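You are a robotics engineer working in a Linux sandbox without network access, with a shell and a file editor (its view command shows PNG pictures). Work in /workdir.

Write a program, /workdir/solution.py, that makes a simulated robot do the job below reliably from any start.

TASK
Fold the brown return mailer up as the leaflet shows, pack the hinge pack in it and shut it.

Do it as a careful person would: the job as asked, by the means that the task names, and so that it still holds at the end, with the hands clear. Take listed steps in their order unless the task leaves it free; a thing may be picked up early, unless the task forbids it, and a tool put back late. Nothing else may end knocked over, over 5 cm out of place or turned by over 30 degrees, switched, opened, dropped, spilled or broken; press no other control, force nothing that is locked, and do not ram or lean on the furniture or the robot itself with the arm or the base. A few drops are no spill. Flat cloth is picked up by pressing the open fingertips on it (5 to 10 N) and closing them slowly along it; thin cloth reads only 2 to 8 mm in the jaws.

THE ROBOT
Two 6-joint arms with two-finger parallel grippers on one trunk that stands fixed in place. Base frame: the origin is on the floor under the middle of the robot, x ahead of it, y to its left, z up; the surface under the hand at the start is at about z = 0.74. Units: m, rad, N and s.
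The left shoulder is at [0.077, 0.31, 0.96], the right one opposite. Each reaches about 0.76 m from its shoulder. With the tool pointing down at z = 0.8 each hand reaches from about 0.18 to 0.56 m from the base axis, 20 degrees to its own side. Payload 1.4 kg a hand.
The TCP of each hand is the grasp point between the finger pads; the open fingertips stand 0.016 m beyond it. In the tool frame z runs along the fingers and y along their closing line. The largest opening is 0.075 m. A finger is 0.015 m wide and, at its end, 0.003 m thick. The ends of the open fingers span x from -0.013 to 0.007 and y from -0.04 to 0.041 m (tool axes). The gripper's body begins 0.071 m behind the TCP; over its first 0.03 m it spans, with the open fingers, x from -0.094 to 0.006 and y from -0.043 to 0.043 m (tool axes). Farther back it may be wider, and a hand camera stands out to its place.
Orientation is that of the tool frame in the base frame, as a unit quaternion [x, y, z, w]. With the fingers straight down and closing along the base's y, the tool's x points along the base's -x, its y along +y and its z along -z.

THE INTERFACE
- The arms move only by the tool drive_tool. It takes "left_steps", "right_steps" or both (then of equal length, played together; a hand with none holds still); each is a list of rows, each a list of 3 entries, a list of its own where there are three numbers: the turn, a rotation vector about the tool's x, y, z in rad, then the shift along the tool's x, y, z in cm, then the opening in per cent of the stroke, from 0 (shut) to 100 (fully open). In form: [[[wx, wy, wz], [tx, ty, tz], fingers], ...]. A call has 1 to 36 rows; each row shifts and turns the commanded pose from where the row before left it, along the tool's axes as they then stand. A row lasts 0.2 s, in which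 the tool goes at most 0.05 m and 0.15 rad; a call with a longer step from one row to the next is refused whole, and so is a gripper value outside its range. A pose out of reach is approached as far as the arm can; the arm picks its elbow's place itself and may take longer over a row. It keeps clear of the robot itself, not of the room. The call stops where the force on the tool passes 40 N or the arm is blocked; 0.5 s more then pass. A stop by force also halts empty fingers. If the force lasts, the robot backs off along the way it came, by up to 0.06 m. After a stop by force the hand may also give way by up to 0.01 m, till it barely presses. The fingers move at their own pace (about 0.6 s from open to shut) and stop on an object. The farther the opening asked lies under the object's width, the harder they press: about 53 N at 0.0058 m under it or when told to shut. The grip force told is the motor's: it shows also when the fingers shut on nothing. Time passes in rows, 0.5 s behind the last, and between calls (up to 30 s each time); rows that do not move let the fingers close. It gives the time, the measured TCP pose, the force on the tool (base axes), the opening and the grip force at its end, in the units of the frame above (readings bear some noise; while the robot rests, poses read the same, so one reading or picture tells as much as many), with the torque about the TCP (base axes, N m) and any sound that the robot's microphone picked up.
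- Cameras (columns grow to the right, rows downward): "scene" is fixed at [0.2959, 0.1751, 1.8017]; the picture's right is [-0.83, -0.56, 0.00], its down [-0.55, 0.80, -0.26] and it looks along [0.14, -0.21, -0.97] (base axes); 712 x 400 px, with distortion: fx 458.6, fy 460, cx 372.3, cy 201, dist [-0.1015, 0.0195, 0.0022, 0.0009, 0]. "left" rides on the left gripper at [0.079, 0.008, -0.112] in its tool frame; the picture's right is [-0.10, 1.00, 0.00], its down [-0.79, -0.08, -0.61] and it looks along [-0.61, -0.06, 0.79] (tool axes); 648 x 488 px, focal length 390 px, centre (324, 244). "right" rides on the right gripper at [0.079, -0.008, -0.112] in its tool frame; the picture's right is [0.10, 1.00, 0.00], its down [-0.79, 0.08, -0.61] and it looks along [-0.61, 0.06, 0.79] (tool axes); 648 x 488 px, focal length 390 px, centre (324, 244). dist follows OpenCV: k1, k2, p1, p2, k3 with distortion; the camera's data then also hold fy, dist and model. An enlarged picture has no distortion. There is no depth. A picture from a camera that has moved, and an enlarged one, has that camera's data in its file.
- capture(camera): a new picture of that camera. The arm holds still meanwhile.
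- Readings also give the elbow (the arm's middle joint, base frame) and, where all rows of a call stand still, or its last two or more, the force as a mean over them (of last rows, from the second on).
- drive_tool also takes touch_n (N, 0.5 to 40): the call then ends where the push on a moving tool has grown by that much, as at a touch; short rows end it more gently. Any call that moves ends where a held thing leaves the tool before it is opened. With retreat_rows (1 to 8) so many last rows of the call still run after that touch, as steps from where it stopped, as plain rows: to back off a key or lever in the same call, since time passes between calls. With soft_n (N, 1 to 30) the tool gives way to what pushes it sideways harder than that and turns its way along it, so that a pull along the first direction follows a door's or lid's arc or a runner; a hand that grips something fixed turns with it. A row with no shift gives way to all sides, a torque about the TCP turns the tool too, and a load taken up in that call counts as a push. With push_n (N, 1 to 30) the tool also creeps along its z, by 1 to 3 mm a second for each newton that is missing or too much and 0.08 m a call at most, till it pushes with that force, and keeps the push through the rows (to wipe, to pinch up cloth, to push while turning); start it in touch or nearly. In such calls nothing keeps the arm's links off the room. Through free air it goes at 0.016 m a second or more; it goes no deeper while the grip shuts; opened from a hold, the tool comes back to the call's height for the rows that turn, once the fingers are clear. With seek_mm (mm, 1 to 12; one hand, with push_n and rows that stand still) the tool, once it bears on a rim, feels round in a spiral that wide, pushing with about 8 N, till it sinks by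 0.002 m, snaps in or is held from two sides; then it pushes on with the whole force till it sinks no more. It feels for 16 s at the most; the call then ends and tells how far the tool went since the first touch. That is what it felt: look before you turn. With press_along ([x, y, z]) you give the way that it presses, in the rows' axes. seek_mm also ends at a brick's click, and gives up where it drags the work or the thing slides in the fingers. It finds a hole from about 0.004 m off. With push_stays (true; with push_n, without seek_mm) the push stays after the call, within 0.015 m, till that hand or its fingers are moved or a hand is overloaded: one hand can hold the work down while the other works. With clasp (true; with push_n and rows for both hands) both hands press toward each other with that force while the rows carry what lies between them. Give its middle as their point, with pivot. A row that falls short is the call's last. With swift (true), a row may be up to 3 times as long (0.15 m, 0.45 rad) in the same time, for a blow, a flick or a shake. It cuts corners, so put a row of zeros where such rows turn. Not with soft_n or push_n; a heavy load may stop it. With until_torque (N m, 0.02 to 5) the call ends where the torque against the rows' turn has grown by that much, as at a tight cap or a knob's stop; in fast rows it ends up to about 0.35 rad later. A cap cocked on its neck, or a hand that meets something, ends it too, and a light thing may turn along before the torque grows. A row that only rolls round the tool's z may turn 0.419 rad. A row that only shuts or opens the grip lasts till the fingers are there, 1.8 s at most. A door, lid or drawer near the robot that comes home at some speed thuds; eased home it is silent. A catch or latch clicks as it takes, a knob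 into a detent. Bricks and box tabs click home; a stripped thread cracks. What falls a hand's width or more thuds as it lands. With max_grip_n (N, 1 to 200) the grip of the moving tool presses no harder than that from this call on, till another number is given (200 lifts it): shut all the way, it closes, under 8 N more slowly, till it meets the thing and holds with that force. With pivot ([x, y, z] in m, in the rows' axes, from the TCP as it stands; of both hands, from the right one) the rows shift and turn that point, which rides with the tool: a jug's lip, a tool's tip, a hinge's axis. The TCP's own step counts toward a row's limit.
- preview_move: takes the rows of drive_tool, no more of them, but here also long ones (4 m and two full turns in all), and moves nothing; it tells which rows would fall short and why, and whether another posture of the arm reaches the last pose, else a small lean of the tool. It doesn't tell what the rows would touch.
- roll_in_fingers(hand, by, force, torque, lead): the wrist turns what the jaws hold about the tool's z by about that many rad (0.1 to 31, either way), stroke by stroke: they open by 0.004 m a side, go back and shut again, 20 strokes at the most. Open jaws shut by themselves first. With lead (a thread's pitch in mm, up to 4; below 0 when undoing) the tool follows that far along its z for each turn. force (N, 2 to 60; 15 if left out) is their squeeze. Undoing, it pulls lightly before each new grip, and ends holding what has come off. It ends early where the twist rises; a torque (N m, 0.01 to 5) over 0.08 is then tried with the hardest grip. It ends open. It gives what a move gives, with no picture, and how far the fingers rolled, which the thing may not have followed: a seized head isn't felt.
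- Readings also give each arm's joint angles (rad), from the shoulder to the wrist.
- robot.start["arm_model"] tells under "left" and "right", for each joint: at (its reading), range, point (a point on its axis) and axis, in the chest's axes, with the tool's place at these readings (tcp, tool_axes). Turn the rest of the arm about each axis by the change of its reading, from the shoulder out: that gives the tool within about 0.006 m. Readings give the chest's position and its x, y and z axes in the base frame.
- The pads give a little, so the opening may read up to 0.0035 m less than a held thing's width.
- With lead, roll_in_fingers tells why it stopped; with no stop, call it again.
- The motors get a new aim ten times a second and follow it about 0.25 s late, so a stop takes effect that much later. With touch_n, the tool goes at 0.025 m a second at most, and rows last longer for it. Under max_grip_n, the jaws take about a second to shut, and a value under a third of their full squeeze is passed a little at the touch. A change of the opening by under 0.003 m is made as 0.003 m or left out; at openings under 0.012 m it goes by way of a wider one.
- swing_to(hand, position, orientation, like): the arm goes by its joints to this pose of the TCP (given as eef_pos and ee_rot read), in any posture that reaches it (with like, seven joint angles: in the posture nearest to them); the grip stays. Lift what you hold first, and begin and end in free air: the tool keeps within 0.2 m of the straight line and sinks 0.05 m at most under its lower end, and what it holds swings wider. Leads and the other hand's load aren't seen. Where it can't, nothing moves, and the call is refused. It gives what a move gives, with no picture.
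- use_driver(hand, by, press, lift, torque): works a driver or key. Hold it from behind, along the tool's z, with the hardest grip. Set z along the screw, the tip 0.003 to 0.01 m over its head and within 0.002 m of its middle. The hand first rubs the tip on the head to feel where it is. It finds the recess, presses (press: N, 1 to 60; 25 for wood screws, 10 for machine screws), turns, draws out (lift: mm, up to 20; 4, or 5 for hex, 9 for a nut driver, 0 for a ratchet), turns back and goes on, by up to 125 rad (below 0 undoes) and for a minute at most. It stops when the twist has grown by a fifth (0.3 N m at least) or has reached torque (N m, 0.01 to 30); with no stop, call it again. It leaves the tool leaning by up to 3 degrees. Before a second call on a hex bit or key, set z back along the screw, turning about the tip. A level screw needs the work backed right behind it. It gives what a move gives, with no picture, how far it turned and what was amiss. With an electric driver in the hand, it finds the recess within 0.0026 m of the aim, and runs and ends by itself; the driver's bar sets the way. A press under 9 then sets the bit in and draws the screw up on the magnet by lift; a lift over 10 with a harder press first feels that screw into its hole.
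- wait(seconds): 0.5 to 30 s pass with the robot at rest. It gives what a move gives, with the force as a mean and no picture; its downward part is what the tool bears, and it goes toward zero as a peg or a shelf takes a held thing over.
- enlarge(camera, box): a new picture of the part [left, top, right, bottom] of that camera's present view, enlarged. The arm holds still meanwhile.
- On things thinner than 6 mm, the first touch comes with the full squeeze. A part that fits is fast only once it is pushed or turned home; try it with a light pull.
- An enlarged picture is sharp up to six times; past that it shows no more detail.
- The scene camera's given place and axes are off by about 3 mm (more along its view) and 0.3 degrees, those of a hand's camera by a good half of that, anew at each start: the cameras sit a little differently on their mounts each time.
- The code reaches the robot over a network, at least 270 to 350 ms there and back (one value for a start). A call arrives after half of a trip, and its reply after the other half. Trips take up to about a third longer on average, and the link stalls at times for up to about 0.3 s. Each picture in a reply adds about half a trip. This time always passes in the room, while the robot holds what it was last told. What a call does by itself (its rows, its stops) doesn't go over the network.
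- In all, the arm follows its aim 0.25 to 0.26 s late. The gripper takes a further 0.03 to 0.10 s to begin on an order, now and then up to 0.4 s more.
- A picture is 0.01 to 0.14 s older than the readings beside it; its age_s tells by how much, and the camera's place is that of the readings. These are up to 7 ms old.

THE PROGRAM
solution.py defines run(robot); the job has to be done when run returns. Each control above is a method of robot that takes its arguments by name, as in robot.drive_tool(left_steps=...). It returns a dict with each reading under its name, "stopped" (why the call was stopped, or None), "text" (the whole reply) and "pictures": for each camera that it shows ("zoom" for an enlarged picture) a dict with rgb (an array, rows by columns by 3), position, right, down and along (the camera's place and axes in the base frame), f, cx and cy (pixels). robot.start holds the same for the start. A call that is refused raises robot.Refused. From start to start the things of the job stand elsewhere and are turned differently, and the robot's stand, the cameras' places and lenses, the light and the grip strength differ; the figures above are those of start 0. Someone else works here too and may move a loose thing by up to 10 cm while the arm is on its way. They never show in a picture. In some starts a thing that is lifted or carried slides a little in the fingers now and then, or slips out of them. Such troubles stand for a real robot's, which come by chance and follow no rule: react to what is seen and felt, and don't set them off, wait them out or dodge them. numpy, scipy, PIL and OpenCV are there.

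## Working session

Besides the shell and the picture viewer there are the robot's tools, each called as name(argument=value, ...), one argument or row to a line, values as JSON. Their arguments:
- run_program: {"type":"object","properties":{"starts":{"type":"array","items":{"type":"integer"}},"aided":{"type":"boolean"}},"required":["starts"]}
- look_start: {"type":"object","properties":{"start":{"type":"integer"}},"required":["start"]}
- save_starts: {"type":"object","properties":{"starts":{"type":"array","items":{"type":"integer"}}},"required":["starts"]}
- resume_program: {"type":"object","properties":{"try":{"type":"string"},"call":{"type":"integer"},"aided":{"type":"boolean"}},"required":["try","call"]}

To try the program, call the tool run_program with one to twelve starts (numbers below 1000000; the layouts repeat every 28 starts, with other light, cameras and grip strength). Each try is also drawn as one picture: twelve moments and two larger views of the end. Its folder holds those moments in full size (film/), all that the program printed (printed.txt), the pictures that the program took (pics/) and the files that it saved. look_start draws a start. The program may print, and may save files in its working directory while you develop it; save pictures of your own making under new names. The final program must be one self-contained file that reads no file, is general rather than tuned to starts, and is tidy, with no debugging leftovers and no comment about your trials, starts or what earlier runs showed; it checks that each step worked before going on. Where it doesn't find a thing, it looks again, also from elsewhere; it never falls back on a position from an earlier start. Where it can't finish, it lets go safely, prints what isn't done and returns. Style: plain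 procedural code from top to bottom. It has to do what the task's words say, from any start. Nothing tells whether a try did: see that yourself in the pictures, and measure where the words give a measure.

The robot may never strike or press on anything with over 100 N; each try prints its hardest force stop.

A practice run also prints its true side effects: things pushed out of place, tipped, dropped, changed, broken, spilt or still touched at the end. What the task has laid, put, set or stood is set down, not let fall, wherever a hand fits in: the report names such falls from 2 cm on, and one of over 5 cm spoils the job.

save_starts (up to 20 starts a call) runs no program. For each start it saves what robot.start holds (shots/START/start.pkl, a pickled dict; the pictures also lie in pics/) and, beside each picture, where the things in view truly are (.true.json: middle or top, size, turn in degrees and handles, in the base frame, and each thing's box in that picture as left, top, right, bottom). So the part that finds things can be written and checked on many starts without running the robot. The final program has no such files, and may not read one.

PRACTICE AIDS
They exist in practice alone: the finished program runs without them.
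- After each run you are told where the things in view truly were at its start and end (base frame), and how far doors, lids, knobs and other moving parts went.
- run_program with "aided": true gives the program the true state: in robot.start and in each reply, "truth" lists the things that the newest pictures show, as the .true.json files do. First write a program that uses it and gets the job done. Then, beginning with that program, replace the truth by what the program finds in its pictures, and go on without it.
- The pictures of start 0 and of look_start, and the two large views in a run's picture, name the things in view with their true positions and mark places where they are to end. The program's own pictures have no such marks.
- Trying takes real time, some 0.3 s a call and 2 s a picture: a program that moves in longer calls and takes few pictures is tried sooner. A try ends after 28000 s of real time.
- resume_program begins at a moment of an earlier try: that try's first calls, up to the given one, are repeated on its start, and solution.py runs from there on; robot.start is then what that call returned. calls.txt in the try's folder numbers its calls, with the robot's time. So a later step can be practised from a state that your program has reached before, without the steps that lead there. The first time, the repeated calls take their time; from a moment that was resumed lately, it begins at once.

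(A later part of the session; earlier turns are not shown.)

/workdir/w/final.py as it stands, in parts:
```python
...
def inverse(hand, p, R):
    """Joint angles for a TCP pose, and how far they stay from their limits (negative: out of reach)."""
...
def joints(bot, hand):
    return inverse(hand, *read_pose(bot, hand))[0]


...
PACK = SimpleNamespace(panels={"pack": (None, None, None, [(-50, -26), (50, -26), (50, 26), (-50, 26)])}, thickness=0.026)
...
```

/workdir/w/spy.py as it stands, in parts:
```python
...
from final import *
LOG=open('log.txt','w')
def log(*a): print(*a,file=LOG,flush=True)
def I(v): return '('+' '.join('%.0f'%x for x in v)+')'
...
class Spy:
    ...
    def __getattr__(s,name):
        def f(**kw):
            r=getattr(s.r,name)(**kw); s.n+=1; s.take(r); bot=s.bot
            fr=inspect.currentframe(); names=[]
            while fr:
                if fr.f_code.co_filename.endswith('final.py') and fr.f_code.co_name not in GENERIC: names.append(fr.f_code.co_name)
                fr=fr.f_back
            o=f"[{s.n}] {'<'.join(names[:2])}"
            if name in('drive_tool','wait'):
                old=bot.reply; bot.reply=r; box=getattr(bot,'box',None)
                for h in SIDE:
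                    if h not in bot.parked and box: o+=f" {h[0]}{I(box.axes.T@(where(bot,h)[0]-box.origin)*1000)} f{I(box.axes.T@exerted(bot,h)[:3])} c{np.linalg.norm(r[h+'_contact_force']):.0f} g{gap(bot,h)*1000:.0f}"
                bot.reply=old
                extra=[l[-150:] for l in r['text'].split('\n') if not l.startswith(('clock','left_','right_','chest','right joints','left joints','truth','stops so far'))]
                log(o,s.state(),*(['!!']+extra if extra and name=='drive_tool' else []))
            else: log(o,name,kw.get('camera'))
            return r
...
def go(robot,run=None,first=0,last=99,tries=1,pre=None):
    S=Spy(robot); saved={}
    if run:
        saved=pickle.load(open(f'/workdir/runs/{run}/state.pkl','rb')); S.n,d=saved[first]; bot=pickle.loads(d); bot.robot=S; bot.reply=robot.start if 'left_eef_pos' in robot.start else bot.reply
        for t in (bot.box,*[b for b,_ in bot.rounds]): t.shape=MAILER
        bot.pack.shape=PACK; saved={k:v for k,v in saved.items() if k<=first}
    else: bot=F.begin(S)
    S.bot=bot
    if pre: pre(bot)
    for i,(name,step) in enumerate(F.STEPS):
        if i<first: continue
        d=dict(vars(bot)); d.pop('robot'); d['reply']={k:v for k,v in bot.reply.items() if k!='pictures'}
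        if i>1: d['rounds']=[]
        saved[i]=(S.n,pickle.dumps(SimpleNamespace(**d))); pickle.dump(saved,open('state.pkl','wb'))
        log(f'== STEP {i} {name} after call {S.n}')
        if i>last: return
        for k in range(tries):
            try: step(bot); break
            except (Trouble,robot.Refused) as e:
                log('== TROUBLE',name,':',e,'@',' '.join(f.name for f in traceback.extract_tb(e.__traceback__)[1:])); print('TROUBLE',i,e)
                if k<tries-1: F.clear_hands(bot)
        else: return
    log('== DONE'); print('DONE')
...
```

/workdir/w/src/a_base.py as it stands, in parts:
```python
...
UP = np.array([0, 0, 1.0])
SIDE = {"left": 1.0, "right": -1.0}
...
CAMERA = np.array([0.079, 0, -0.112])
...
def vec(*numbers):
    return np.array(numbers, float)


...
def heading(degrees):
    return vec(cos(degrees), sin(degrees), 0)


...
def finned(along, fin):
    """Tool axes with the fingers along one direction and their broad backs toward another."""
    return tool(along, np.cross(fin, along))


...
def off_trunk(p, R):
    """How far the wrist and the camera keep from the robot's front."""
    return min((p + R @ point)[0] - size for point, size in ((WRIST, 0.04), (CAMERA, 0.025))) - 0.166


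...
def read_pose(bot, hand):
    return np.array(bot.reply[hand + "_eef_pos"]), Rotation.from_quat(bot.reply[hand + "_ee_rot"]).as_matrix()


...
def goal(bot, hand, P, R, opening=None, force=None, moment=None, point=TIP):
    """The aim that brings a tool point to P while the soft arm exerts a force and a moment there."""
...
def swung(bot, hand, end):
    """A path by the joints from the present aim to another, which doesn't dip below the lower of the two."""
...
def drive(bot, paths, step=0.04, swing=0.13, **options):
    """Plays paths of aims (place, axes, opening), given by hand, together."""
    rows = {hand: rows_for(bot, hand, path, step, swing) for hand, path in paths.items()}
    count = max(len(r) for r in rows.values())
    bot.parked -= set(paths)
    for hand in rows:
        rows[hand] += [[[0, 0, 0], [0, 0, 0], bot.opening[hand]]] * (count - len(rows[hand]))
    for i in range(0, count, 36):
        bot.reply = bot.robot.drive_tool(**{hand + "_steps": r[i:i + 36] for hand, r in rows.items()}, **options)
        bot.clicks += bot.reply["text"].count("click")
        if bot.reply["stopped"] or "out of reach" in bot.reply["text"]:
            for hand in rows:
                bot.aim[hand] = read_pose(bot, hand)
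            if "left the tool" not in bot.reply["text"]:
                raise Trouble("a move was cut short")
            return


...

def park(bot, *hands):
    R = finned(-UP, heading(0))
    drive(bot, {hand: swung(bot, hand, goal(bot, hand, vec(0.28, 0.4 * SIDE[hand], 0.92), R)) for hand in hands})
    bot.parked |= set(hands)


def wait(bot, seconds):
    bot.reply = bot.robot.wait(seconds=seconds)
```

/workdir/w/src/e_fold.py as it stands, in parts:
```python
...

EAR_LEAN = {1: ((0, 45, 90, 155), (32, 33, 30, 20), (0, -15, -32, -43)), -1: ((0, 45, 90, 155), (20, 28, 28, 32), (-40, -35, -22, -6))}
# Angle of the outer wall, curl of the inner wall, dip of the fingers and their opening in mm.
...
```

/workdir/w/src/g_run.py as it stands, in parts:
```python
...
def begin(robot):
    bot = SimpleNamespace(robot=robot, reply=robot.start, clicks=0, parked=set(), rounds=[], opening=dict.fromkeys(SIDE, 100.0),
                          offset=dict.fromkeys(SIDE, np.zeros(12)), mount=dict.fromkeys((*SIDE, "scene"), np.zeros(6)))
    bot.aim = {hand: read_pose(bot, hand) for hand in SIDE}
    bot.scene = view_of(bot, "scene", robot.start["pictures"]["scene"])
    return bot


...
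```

```bash
cd /workdir/w; python3 - <<'E'
import re
def sub(f,a,b):
    s=open(f).read(); assert s.count(a)==1,(f,a,s.count(a)); open(f,'w').write(s.replace(a,b))
sub('src/a_base.py','(CAMERA, 0.025))) - 0.166','(CAMERA, 0.025))) - 0.172')
sub('src/a_base.py','''                bot.aim[hand] = read_pose(bot, hand)
''','''                bot.aim[hand] = read_pose(bot, hand)
                bot.adrift.add(hand)
''')
sub('src/a_base.py','''def park(bot, *hands):
    R = finned(-UP, heading(0))
    drive(bot, {hand: swung(bot, hand, goal(bot, hand, vec(0.28, 0.4 * SIDE[hand], 0.92), R)) for hand in hands})
    bot.parked |= set(hands)
''','''def park(bot, *hands):
    """Takes hands out of the way. After a stop it isn't known what a hand is aimed at, so it is then aimed anew."""
    R = finned(-UP, heading(0))
    drive(bot, {hand: swung(bot, hand, goal(bot, hand, vec(0.29, 0.4 * SIDE[hand], 0.92), R)) for hand in hands})
    for hand in sorted(bot.adrift & set(hands)):
        p, R = bot.aim[hand]
        bot.reply = bot.robot.swing_to(hand=hand, position=p.tolist(), orientation=Rotation.from_matrix(R).as_quat().tolist())
    bot.adrift -= set(hands)
    bot.parked |= set(hands)
''')
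sub('src/g_run.py','parked=set(), rounds','parked=set(), adrift=set(), rounds')
sub('src/e_fold.py','(-40, -35, -22, -6)','(-31, -31, -22, -6)')
sub('spy.py',"bot.pack.shape=PACK;","bot.pack.shape=PACK; vars(bot).setdefault('adrift',set());")
open('edit.py','w').write('''def sub(f,a,b):
    f='/workdir/w/'+(f if '.' in f else [x for x in __import__('glob').glob('/workdir/w/src/'+f+'_*.py')][0][11:]); s=open(f).read(); assert s.count(a)==1,(f,a,s.count(a)); open(f,'w').write(s.replace(a,b))
''')
E
./sol "'064_start24',4"
```

```text
(no output)
```

resume_program(
  try="064_start24",
  call=253,
  aided=true,
)

```text
start 24: the program ran to its end; ended at 885 s after 193 calls; force stops 0; side effects: none; picture: runs/068_start24/film.png
truly, at the start (base frame, m): brown return mailer middle [0.449, -0.07, 0.741], turned 175.0 degrees; hinge pack middle [0.574, 0.25, 0.753], turned -89.0 degrees; brown return mailer inside top [0.448, -0.074, 0.743], turned 175.0 degrees; brown return mailer right back ear middle [0.328, -0.138, 0.741], turned to 0.0 degrees (shut 90.0, open 0.0); brown return mailer right lid wing middle [0.333, -0.221, 0.741], turned to 0.0 degrees (shut 90.0, open 0.0); brown return mailer right wall top middle [0.3, -0.056, 0.741], turned to 0.0 degrees (shut 90.0, open 0.0); brown return mailer right outer wall middle [0.329, -0.059, 0.741], turned to -0.0 degrees (shut 90.0, open 0.0); brown return mailer right inner wall middle [0.27, -0.053, 0.741], turned to 0.0 degrees (shut 90.0, open 0.0); brown return mailer back wall middle [0.441, -0.151, 0.741], turned to -0.0 degrees (shut 90.0, open 0.0); brown return mailer lid middle [0.434, -0.229, 0.741], turned to -0.0 degrees (shut 90.0, open 0.0); brown return mailer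 right front ear middle [0.343, 0.019, 0.741], turned to -0.0 degrees (shut 90.0, open 0.0); brown return mailer tuck flap middle [0.427, -0.304, 0.741], turned to -0.0 degrees (shut 90.0, open 0.0); brown return mailer front wall middle [0.456, 0.01, 0.741], turned to 0.0 degrees (shut 90.0, open 0.0); brown return mailer left lid wing middle [0.534, -0.24, 0.741], turned to 0.0 degrees (shut 90.0, open 0.0); brown return mailer left back ear middle [0.554, -0.16, 0.741], turned to 0.0 degrees (shut 90.0, open 0.0); brown return mailer left outer wall middle [0.568, -0.082, 0.741], turned to -0.0 degrees (shut 90.0, open 0.0)
truly, at the end (base frame, m): brown return mailer middle [0.422, -0.067, 0.741], turned -116.0 degrees; hinge pack middle [0.42, -0.073, 0.756], turned -111.0 degrees; brown return mailer inside top [0.426, -0.069, 0.743], turned -116.0 degrees; brown return mailer right lid wing middle [0.418, -0.164, 0.849], turned to 67.1 degrees (shut 90.0, open 0.0); brown return mailer right wall top middle [0.383, -0.148, 0.795], turned to 79.9 degrees (shut 90.0, open 0.0); brown return mailer right outer wall middle [0.382, -0.151, 0.768], turned to 89.6 degrees (shut 90.0, open 0.0); brown return mailer right inner wall middle [0.385, -0.145, 0.77], turned to 99.2 degrees (shut 90.0, open 0.0); brown return mailer tuck flap middle [0.475, -0.092, 0.922], turned to -0.0 degrees (shut 90.0, open 0.0); brown return mailer lid middle [0.473, -0.091, 0.847], turned to -1.2 degrees (shut 90.0, open 0.0); brown return mailer back wall middle [0.471, -0.09, 0.768], turned to 89.5 degrees (shut 90.0, open 0.0); brown return mailer front wall middle [0.374, -0.044, 0.768], turned to 90.3 degrees (shut 90.0, open 0.0); seat cover middle [0.612, -0.619, 0.798],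 its own corners [[0.482, -0.736, 0.799], [0.73, -0.741, 0.799], [0.737, -0.509, 0.799], [0.489, -0.504, 0.799]], 100% lying open; stool seat board middle [0.61, -0.62, 0.789], turned 0.0 degrees; brown return mailer left wall top middle [0.461, 0.014, 0.795], turned to 80.4 degrees (shut 90.0, open 0.0); brown return mailer left outer wall middle [0.463, 0.017, 0.768], turned to 89.5 degrees (shut 90.0, open 0.0)
truly, parts that move: brown return mailer right back ear turns from 90 (shut) to 0 (open) degrees: 0 at the start, -7.4 to 153.2 on the way, 89.5 at the end; brown return mailer right lid wing turns from 90 (shut) to 0 (open) degrees: 0 at the start, -1.5 to 141 on the way, 67.1 at the end; brown return mailer right wall top turns from 90 (shut) to 0 (open) degrees: 0 at the start, 0 to 99.3 on the way, 79.9 at the end; brown return mailer right outer wall turns from 90 (shut) to 0 (open) degrees: -0 at the start, -0 to 90.6 on the way, 89.6 at the end; brown return mailer right inner wall turns from 90 (shut) to 0 (open) degrees: 0 at the start, 0 to 109.3 on the way, 99.2 at the end; brown return mailer back wall turns from 90 (shut) to 0 (open) degrees: -0 at the start, -0 to 90.5 on the way, 89.5 at the end; brown return mailer lid turns from 90 (shut) to 0 (open) degrees: -0 at the start, -1.9 to 2.5 on the way, -1.2 at the end; brown return mailer right front ear turns from 90 (shut) to 0 (open) degrees: -0 at the start, -0 to 157.4 on the way, 89.5 at the end
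TROUBLE 8 what is seen doesn't match the expected shape
```

```bash
cd /workdir; w/G "068*" "SEEN|==|!!|weak|PACK" 200; w/G "068*" "wing|flap" 150 's/ (L|R)(BE|FE|IW|OW|WT)=[0-9]+//g; s/ (B|F)=(8[89]|9[01])//g; s/ P4.*//' | tail -n 56
```

```text
# 068_start24
== STEP 4 fold the right ears and side wall after call 253
  SEEN at 409 -7 y-91 err -0.8 0.5 y0.0 sh0.93 n140 lid=-2 // LIW=99 LWT=80 RBE=-7 
  weak fit sh0.89 n99 [0.5 1.1]
  SEEN at 408 -9 y-91 err -1.5 0.6 y-0.0 sh0.89 n99 // 
[334] seat_tabs r(88 -12 14) f(-6 3 -15) c15 g12 LIW=99 LWT=80 RIW=100 RWT=80 |404 -3 741 y-91 t0 !! heard: click, click
== STEP 5 pack the hinge pack after call 337
  PACK at 583 248 y90 err 6.0 -2.0 y-0.8 sh0.65
  SEEN at 411 8 y-91 err -0.8 -0.8 y0.0 sh1.05 n146 lid=-2 // LIW=99 LWT=80 RIW=99 RWT=80 
== STEP 6 fold the right wing after call 355
  SEEN at 411 8 y-91 err -1.1 -0.4 y-0.3 sh1.05 n143 lid=-3 // LIW=99 LWT=80 RIW=99 RWT=80 
== STEP 7 fold the left wing after call 389
  SEEN at 409 8 y-92 err -2.5 -0.3 y-0.8 sh1.12 n133 lid=-1 // LIW=99 LWT=80 RIW=99 RLW=83 RWT=80 
== STEP 8 fold the flap after call 422
  SEEN at 406 9 y-92 err -1.8 -0.5 y-1.0 sh1.10 n111 lid=-0 // LIW=99 LLW=39 LWT=80 RIW=99 RLW=83 RWT=80 
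  weak fit sh0.95 n111 [0.9 0.7]
  SEEN at 427 -61 y-117 err -1.3 1.1 y-0.2 sh0.95 n111 lid=-2 // RIW=99 RLW=67 RWT=80 
  weak fit sh0.24 n34 [2.5 4.7]
  weak fit sh0.26 n76 [0.9 1.2]
  weak fit sh0.30 n126 [0.9 1.1]
== TROUBLE fold the flap : what is seen doesn't match the expected shape @ crease_flap bring_to look wrapped_ locate
# 068_start24
== STEP 6 fold the right wing after call 355
[361] pinch l(-31 55 181) f(-0 4 2) c2 g2 |408 9 742 y-91 t0
[362] fold_wing l(-31 54 178) f(-0 2 -8) c11 g2 |408 9 742 y-91 t0
[363] come_to l(-31 54 178) f(-0 1 -9) c8 g2 r(117 78 118) f(1 7 2) c10 g0 |408 9 741 y-91 t0
[366] trace l(-31 54 178) f(-0 2 -8) c9 g2 r(117 62 122) f(1 5 2) c8 g0 |408 9 742 y-91 t0
[367] trace l(-31 55 178) f(0 5 -7) c10 g2 r(117 59 121) f(1 -1 2) c3 g0 RLW=3 |408 9 742 y-91 t0
[368] trace l(-31 54 178) f(0 6 -7) c11 g2 r(117 54 122) f(1 1 2) c9 g0 RLW=10 |408 9 741 y-91 t0
[369] trace l(-31 53 178) f(1 8 -7) c10 g2 r(117 49 122) f(1 1 2) c6 g0 RLW=14 |408 10 742 y-92 t0
[370] trace l(-31 51 178) f(1 8 -7) c9 g2 r(116 43 122) f(0 -3 1) c10 g0 RLW=20 |407 10 741 y-92 t0
[371] trace l(-30 51 178) f(1 6 -8) c11 g2 r(112 34 122) f(-1 -4 1) c7 g0 RLW=35 Flap=-3 |407 10 742 y-92 t0
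[372] trace l(-31 51 178) f(1 6 -8) c10 g2 r(107 26 119) f(-1 -3 1) c4 g0 RLW=49 Flap=-3 |407 10 742 y-92 t0
[373] trace l(-31 52 178) f(1 2 -10) c9 g2 r(103 17 114) f(-1 -4 1) c2 g0 RLW=63 |407 10 742 y-92 t0
[374] trace l(-30 57 178) f(1 2 -9) c9 g2 r(95 14 115) f(-1 -5 1) c2 g0 RLW=76 |407 10 742 y-92 t0
[375] trace l(-32 58 178) f(2 3 -8) c10 g2 r(88 12 115) f(-1 -1 2) c3 g0 RLW=85 |407 10 742 y-92 t0
[376] trace l(-31 57 178) f(1 2 -8) c10 g2 r(81 18 121) f(-0 -3 -0) c2 g0 RLW=95 |407 10 742 y-92 t0
[377] trace l(-30 56 178) f(1 2 -8) c9 g2 r(76 19 119) f(-1 -3 1) c1 g0 RLW=103 |407 10 742 y-92 t0
[378] trace l(-32 57 178) f(2 3 -7) c9 g2 r(69 19 119) f(-2 -0 2) c2 g0 RLW=112 |407 10 742 y-92 t0
[379] trace l(-30 56 178) f(1 -1 -8) c9 g2 r(61 23 123) f(-1 1 -1) c6 g0 RLW=124 |407 10 742 y-92 t0
[380] trace l(-31 56 178) f(1 -2 -8) c9 g2 r(57 27 121) f(-1 0 -1) c2 g0 RLW=132 |407 10 742 y-91 t0
[381] trace l(-31 56 178) f(0 -3 -8) c9 g2 r(53 31 120) f(-2 1 -2) c6 g0 RLW=140 |407 10 742 y-91 t0
[382] trace l(-31 55 178) f(1 3 -6) c8 g2 r(54 32 120) f(-3 0 -0) c5 g0 RLW=141 |408 9 742 y-91 t0
[383] fold_wing l(-31 55 178) f(0 -1 -7) c8 g2 r(54 32 119) f(-2 1 -1) c2 g0 RLW=141 |408 9 742 y-91 t0
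[384] fold_wing l(-32 57 178) f(-0 2 -8) c9 g2 r(100 21 119) f(1 11 1) c3 g0 RLW=83 |408 9 742 y-91 t0
[385] fold_wing l(-32 56 178) f(-0 3 -8) c9 g2 r(162 21 135) f(2 8 3) c4 g0 RLW=83 |408 9 742 y-91 t0
[386] park l(-32 56 178) f(-0 3 -8) c9 g2 r(409 -115 177) f(2 5 4) c6 g0 RLW=83 |408 9 742 y-91 t0
[387] let_go l(-31 55 180) f(0 -3 -1) c3 g27 RLW=83 |408 9 741 y-91 t0
== STEP 7 fold the left wing after call 389
[395] pinch r(30 55 181) f(0 2 1) c1 g2 RLW=83 |407 10 741 y-91 t0
[396] fold_wing r(31 55 178) f(0 -0 -9) c10 g2 RLW=83 |407 10 742 y-91 t0
[397] come_to l(-119 79 119) f(3 -8 -0) c5 g0 r(31 55 178) f(1 -2 -9) c11 g2 RLW=83 |407 10 742 y-91 t0
[399] trace l(-118 62 120) f(0 -0 1) c3 g0 r(31 55 178) f(1 -2 -9) c11 g2 RLW=83 |407 10 742 y-91 t0
[400] trace l(-117 59 121) f(-1 -0 2) c4 g0 r(31 55 178) f(1 -1 -9) c13 g2 LLW=5 RLW=83 |407 10 742 y-91 t0
[401] trace l(-119 55 122) f(-1 -1 2) c9 g0 r(31 54 179) f(0 2 -9) c12 g2 LLW=11 RLW=83 |407 10 742 y-91 t0
[402] trace l(-117 48 122) f(1 -7 1) c5 g0 r(32 52 179) f(-1 3 -9) c10 g2 LLW=14 RLW=83 Flap=-3 |406 9 741 y-91 t0
[403] trace l(-115 41 122) f(0 -4 1) c6 g0 r(32 50 179) f(-2 5 -9) c11 g2 LLW=22 RLW=83 Flap=-4 |405 9 742 y-90 t0
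[404] trace l(-111 34 121) f(1 -2 1) c7 g0 r(32 51 179) f(-3 6 -9) c12 g2 LLW=36 RLW=83 Flap=-4 |405 9 741 y-90 t0
[405] trace l(-108 29 121) f(2 -1 1) c7 g0 r(32 51 179) f(-4 7 -9) c12 g2 LLW=47 RLW=83 Flap=-4 |405 9 742 y-90 t0
[406] trace l(-102 13 111) f(1 1 2) c5 g0 r(31 54 179) f(-4 9 -8) c11 g2 LLW=71 RLW=83 |405 9 742 y-90 t0
[407] trace l(-93 11 114) f(-0 3 2) c5 g0 r(30 59 178) f(-3 8 -8) c9 g2 LLW=51 RLW=83 |404 10 743 y-91 t1
[408] trace l(-82 17 122) f(-1 3 2) c6 g0 r(31 59 178) f(-3 10 -7) c10 g2 LLW=39 RLW=83 Flap=3 |404 10 743 y-91 t1
[409] trace l(-81 18 120) f(-1 1 1) c4 g0 r(31 59 178) f(-2 11 -6) c9 g2 LLW=39 RLW=83 Flap=3 |404 10 742 y-91 t1
[410] trace l(-77 19 120) f(1 1 0) c5 g0 r(31 57 179) f(-2 10 -6) c9 g2 LLW=39 RLW=83 |404 10 742 y-91 t0
[411] trace l(-67 20 120) f(-0 4 1) c2 g0 r(31 56 178) f(-1 10 -6) c9 g2 LLW=39 RLW=83 |404 10 742 y-91 t0
[412] trace l(-63 25 123) f(1 1 -1) c6 g0 r(32 57 179) f(-2 10 -6) c10 g2 LLW=39 RLW=83 |404 10 742 y-91 t0
[413] trace l(-58 29 121) f(-1 2 1) c2 g0 r(31 56 179) f(-2 14 -4) c13 g2 LLW=39 RLW=83 |404 10 742 y-91 t0
[414] trace l(-55 32 121) f(1 2 -1) c3 g0 r(31 54 179) f(-1 7 -7) c11 g2 LLW=39 RLW=83 |404 10 742 y-91 t0
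[415] trace l(-54 32 120) f(2 3 -1) c1 g0 r(32 55 179) f(-1 5 -8) c11 g2 LLW=39 RLW=83 |404 10 742 y-91 t0
[416] fold_wing l(-54 32 120) f(2 3 -1) c2 g0 r(32 55 179) f(-1 6 -7) c10 g2 LLW=39 RLW=83 |404 10 742 y-91 t0
[417] fold_wing l(-98 22 120) f(-2 5 1) c4 g0 r(32 54 179) f(-1 5 -8) c9 g2 LLW=39 RLW=83 |404 10 742 y-91 t0
[418] fold_wing l(-158 22 137) f(-2 1 2) c2 g0 r(32 54 179) f(-1 5 -8) c10 g2 LLW=39 RLW=83 |404 10 742 y-91 t0
[419] park l(-385 -130 176) f(-2 1 4) c2 g0 r(32 54 179) f(-1 5 -8) c10 g2 LLW=39 RLW=83 |404 10 742 y-91 t0
[420] let_go r(32 51 178) f(-2 4 1) c1 g27 LLW=39 RLW=83 |404 10 741 y-91 t0
== STEP 8 fold the flap after call 422
== TROUBLE fold the flap : what is seen doesn't match the expected shape @ crease_flap bring_to look wrapped_ locate
```

```bash
cd /workdir/w; python3 - <<'E'
from edit import sub
sub('spy.py',"""                bot.reply=old
""","""                    if h not in bot.parked and JOINTS: o+=f" q{I(joints(bot,h)*1000)} L{I((inverse(h,*bot.aim[h])[0]-joints(bot,h))*1000)}"
                bot.reply=old
""")
sub('spy.py',"LOG=open(","JOINTS=[]\nLOG=open(")
E
./sol "'068_start24',7,7,pre=lambda b:JOINTS.append(1)"
```

```text
(no output)
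```

resume_program(
  try="068_start24",
  call=389,
  aided=true,
)

```text
start 24: the program ran to its end; ended at 831 s after 33 calls; force stops 0; side effects: none; picture: runs/069_start24/film.png
truly, at the start (base frame, m): brown return mailer middle [0.449, -0.07, 0.741], turned 175.0 degrees; hinge pack middle [0.574, 0.25, 0.753], turned -89.0 degrees; brown return mailer inside top [0.448, -0.074, 0.743], turned 175.0 degrees; brown return mailer right back ear middle [0.328, -0.138, 0.741], turned to 0.0 degrees (shut 90.0, open 0.0); brown return mailer right lid wing middle [0.333, -0.221, 0.741], turned to 0.0 degrees (shut 90.0, open 0.0); brown return mailer right wall top middle [0.3, -0.056, 0.741], turned to 0.0 degrees (shut 90.0, open 0.0); brown return mailer right outer wall middle [0.329, -0.059, 0.741], turned to -0.0 degrees (shut 90.0, open 0.0); brown return mailer right inner wall middle [0.27, -0.053, 0.741], turned to 0.0 degrees (shut 90.0, open 0.0); brown return mailer back wall middle [0.441, -0.151, 0.741], turned to -0.0 degrees (shut 90.0, open 0.0); brown return mailer lid middle [0.434, -0.229, 0.741], turned to -0.0 degrees (shut 90.0, open 0.0); brown return mailer right front ear middle [0.343, 0.019, 0.741], turned to -0.0 degrees (shut 90.0, open 0.0); brown return mailer tuck flap middle [0.427, -0.304, 0.741], turned to -0.0 degrees (shut 90.0, open 0.0); brown return mailer front wall middle [0.456, 0.01, 0.741], turned to 0.0 degrees (shut 90.0, open 0.0); brown return mailer left lid wing middle [0.534, -0.24, 0.741], turned to 0.0 degrees (shut 90.0, open 0.0); brown return mailer left back ear middle [0.554, -0.16, 0.741], turned to 0.0 degrees (shut 90.0, open 0.0); brown return mailer left outer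 wall middle [0.568, -0.082, 0.741], turned to -0.0 degrees (shut 90.0, open 0.0)
truly, at the end (base frame, m): brown return mailer middle [0.408, 0.01, 0.741], turned -91.0 degrees; hinge pack middle [0.41, 0.002, 0.756], turned -85.0 degrees; brown return mailer inside top [0.412, 0.009, 0.743], turned -91.0 degrees; brown return mailer left lid wing middle [0.454, 0.107, 0.848], turned to 31.8 degrees (shut 90.0, open 0.0); brown return mailer left wall top middle [0.41, 0.1, 0.795], turned to 80.3 degrees (shut 90.0, open 0.0); brown return mailer left outer wall middle [0.41, 0.103, 0.768], turned to 89.5 degrees (shut 90.0, open 0.0); brown return mailer left inner wall middle [0.41, 0.096, 0.77], turned to 98.8 degrees (shut 90.0, open 0.0); brown return mailer right wall top middle [0.405, -0.081, 0.795], turned to 79.8 degrees (shut 90.0, open 0.0); brown return mailer right lid wing middle [0.44, -0.076, 0.848], turned to 83.3 degrees (shut 90.0, open 0.0); brown return mailer right outer wall middle [0.405, -0.084, 0.768], turned to 89.6 degrees (shut 90.0, open 0.0); brown return mailer right inner wall middle [0.406, -0.077, 0.77], turned to 99.3 degrees (shut 90.0, open 0.0); seat cover middle [0.612, -0.619, 0.798], its own corners [[0.482, -0.736, 0.799], [0.73, -0.741, 0.799], [0.737, -0.509, 0.799], [0.489, -0.504, 0.799]], 100% lying open; stool seat board middle [0.61, -0.62, 0.789], turned 0.0 degrees; brown return mailer front wall middle [0.354, 0.011, 0.768], turned to 89.6 degrees (shut 90.0, open 0.0); brown return mailer tuck flap middle [0.46, 0.008, 0.922], turned to 0.2 degrees (shut 90.0, open 0.0); brown return mailer lid middle [0.461, 0.008, 0.847], turned to 0.5 degrees (shut 90.0, open 0.0)
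truly, parts that move: brown return mailer right back ear turns from 90 (shut) to 0 (open) degrees: 0 at the start, -7.4 to 153.2 on the way, 89.5 at the end; brown return mailer right lid wing turns from 90 (shut) to 0 (open) degrees: 0 at the start, -1.5 to 141 on the way, 83.3 at the end; brown return mailer right wall top turns from 90 (shut) to 0 (open) degrees: 0 at the start, 0 to 99.3 on the way, 79.8 at the end; brown return mailer right outer wall turns from 90 (shut) to 0 (open) degrees: -0 at the start, -0 to 90.6 on the way, 89.6 at the end; brown return mailer right inner wall turns from 90 (shut) to 0 (open) degrees: 0 at the start, 0 to 109.3 on the way, 99.3 at the end; brown return mailer back wall turns from 90 (shut) to 0 (open) degrees: -0 at the start, -0 to 90.5 on the way, 90 at the end; brown return mailer lid turns from 90 (shut) to 0 (open) degrees: -0 at the start, -1.5 to 2.6 on the way, 0.5 at the end; brown return mailer right front ear turns from 90 (shut) to 0 (open) degrees: -0 at the start, -0 to 157.4 on the way, 89.5 at the end
```

```bash
cd /workdir; grep -E "trace|come_to" runs/069*/log.txt | sed -E 's/ r\(.*L\([^)]*\)//; s/ (L|R)(BE|FE|IW|OW|WT)=[0-9]+//g; s/ (B|F)=(8[89]|9[01])//g; s/\|.*//; s/RLW=83//; s/trace<fold_wing//' | cut -c1-150
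```

```text
[391] come_to<pinch  
[392] trace<settle  
[393] trace<settle  
[394] trace<settle  
[397] come_to<fold_wing l(-119 78 118) f(1 3 2) c4 g0 q(134 716 1435 886 662 -1379) L(5 -3 -8 2 11 7)  
[398] trace<settle l(-118 79 120) f(1 -1 1) c7 g0 q(140 718 1422 895 671 -1370) L(5 -7 -2 -5 13 6)  
[399]  l(-116 62 121) f(-0 -1 1) c10 g0 q(149 643 1544 826 675 -1355) L(0 -6 -2 4 11 -3)  
[400]  l(-118 60 122) f(-2 3 2) c6 g0 q(148 585 1640 727 683 -1357) L(-1 -1 -5 28 7 -6) LLW=5  
[401]  l(-119 55 122) f(-0 -1 1) c7 g0 q(148 540 1718 655 684 -1359) L(3 -4 3 37 9 -1) LLW=10  
[402]  l(-118 49 122) f(1 -5 1) c1 g0 q(156 491 1801 573 697 -1352) L(6 -6 9 47 4 8) LLW=16  Flap=-3 
[403]  l(-116 41 122) f(-1 -0 1) c6 g0 q(171 434 1891 485 720 -1319) L(6 3 5 60 -12 -2) LLW=25  Flap=-3 
[404]  l(-111 33 121) f(1 -3 0) c2 g0 q(185 400 1956 421 719 -1314) L(8 2 11 50 -12 6) LLW=40  Flap=-4 
[405]  l(-108 28 120) f(1 3 1) c4 g0 q(200 356 2038 320 739 -1287) L(12 9 1 60 -20 4) LLW=50  Flap=-4 
[406]  l(-102 10 109) f(1 4 3) c4 g0 q(228 341 2103 282 748 -1266) L(8 -2 -11 21 -17 6) LLW=37  
[407]  l(-88 14 120) f(-1 2 1) c7 g0 q(259 306 2138 183 751 -1229) L(-2 -1 -4 6 1 -7) LLW=32  
[408]  l(-87 18 119) f(-0 -1 1) c5 g0 q(273 291 2184 92 785 -1222) L(-1 -5 -0 -0 7 -2) LLW=32  Flap=3 
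[409]  l(-81 19 120) f(-0 2 2) c3 g0 q(302 260 2268 -67 830 -1200) L(-0 -4 -7 14 11 -6) LLW=32  Flap=3 
[410]  l(-77 19 120) f(1 3 1) c6 g0 q(332 242 2329 -179 885 -1190) L(2 1 -8 7 7 -9) LLW=32  
[411]  l(-67 20 121) f(-1 4 1) c1 g0 q(373 243 2380 -310 933 -1188) L(-5 2 -8 9 7 -9) LLW=32  
[412]  l(-63 26 124) f(-0 2 -2) c3 g0 q(397 248 2414 -420 984 -1189) L(-3 9 0 1 7 -11) LLW=32  
[413]  l(-59 28 119) f(1 2 -0) c3 g0 q(424 281 2459 -554 1033 -1198) L(-0 3 -4 13 10 -12) LLW=32  
[414]  l(-55 32 119) f(1 1 -0) c3 g0 q(450 308 2481 -652 1087 -1216) L(2 3 -3 7 9 -9) LLW=32  
[415]  l(-54 31 119) f(1 2 -1) c1 g0 q(454 305 2481 -649 1088 -1215) L(-0 5 -3 1 8 -8) LLW=32  
```

```bash
cd /workdir; sed -n '/STEP 8/,$p' runs/068*/log.txt | sed -E 's/ (L|R)(BE|FE|IW|OW|WT)=[0-9]+//g; s/ (B|F)=(8[89]|9[01])//g; s/ P4.*//' | cut -c1-150
```

```text
== STEP 8 fold the flap after call 422
[423] locate<look enlarge scene
  SEEN at 406 9 y-92 err -1.8 -0.5 y-1.0 sh1.10 n111 lid=-0 // LLW=39 RLW=83 
[424] come_to<pinch r(51 -58 22) f(-1 4 1) c4 g34 RLW=83 |404 10 741 y-91 t0
[425] trace<settle r(52 -54 23) f(-1 6 2) c1 g34 RLW=83 |404 10 741 y-91 t0
[426] pinch<take_front r(52 -52 24) f(-1 5 1) c2 g2 RLW=83 |404 10 742 y-92 t0
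[427] carry<bring_to r(-5 -60 25) f(-5 4 -2) c5 g2 RLW=83 |415 -5 743 y-150 t1
[428] let_go<bring_to r(61 -54 24) f(-4 -0 1) c1 g27 RLW=83 |414 -5 741 y-150 t0
[429] withdraw<let_go r(91 -54 73) f(-1 -0 2) c3 g27 RLW=83 |414 -5 741 y-150 t0
[430] park<let_go r(319 276 176) f(-5 8 6) c2 g27 RLW=67 |425 -62 741 y-117 t0
[431] locate<look enlarge scene
  weak fit sh0.95 n111 [0.9 0.7]
  SEEN at 427 -61 y-117 err -1.3 1.1 y-0.2 sh0.95 n111 lid=-2 // RLW=67 
[432] come_to<pinch r(56 -56 21) f(-5 3 1) c3 g34 RLW=67 |425 -62 741 y-117 t0
[433] trace<settle r(50 -53 25) f(-1 -0 1) c1 g34 RLW=67 |425 -62 741 y-117 t0
[434] trace<settle r(51 -53 24) f(-0 -1 2) c3 g34 RLW=67 |425 -62 741 y-117 t0
[435] pinch<take_front r(51 -53 24) f(-1 -1 2) c2 g2 RLW=67 |425 -62 742 y-117 t0
[436] carry<bring_to r(-35 -108 23) f(-4 2 -1) c6 g2 RLW=67 |416 -2 742 y-150 t0
[437] let_go<bring_to r(56 -55 23) f(-3 -1 0) c1 g27 RLW=67 |416 -2 741 y-150 t0
[438] withdraw<let_go r(86 -56 71) f(1 0 3) c4 g27 RLW=67 |416 -2 741 y-150 t0
[439] park<let_go r(318 279 177) f(-3 1 3) c2 g27 RLW=67 |422 -67 741 y-116 t0
[440] locate<look enlarge scene
  weak fit sh0.24 n34 [2.5 4.7]
[441] hand_views<locate l(71 -83 245) f(-6 13 8) c5 g0 LLW=38 RLW=67 |422 -67 741 y-116 t0
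[442] hand_views<locate capture left
[443] park<hand_views l(-82 -411 178) f(-5 -1 3) c1 g0 RLW=67 |422 -67 741 y-116 t0
  weak fit sh0.26 n76 [0.9 1.2]
[444] hand_views<locate r(144 87 241) f(-6 -2 5) c7 g0 LLW=38 RLW=67 |422 -67 741 y-116 t0
[445] hand_views<locate capture right
[446] park<hand_views r(317 282 179) f(-3 2 2) c5 g0 RLW=67 |422 -67 741 y-116 t0
  weak fit sh0.30 n126 [0.9 1.1]
== TROUBLE fold the flap : what is seen doesn't match the expected shape @ crease_flap bring_to look wrapped_ locate
```

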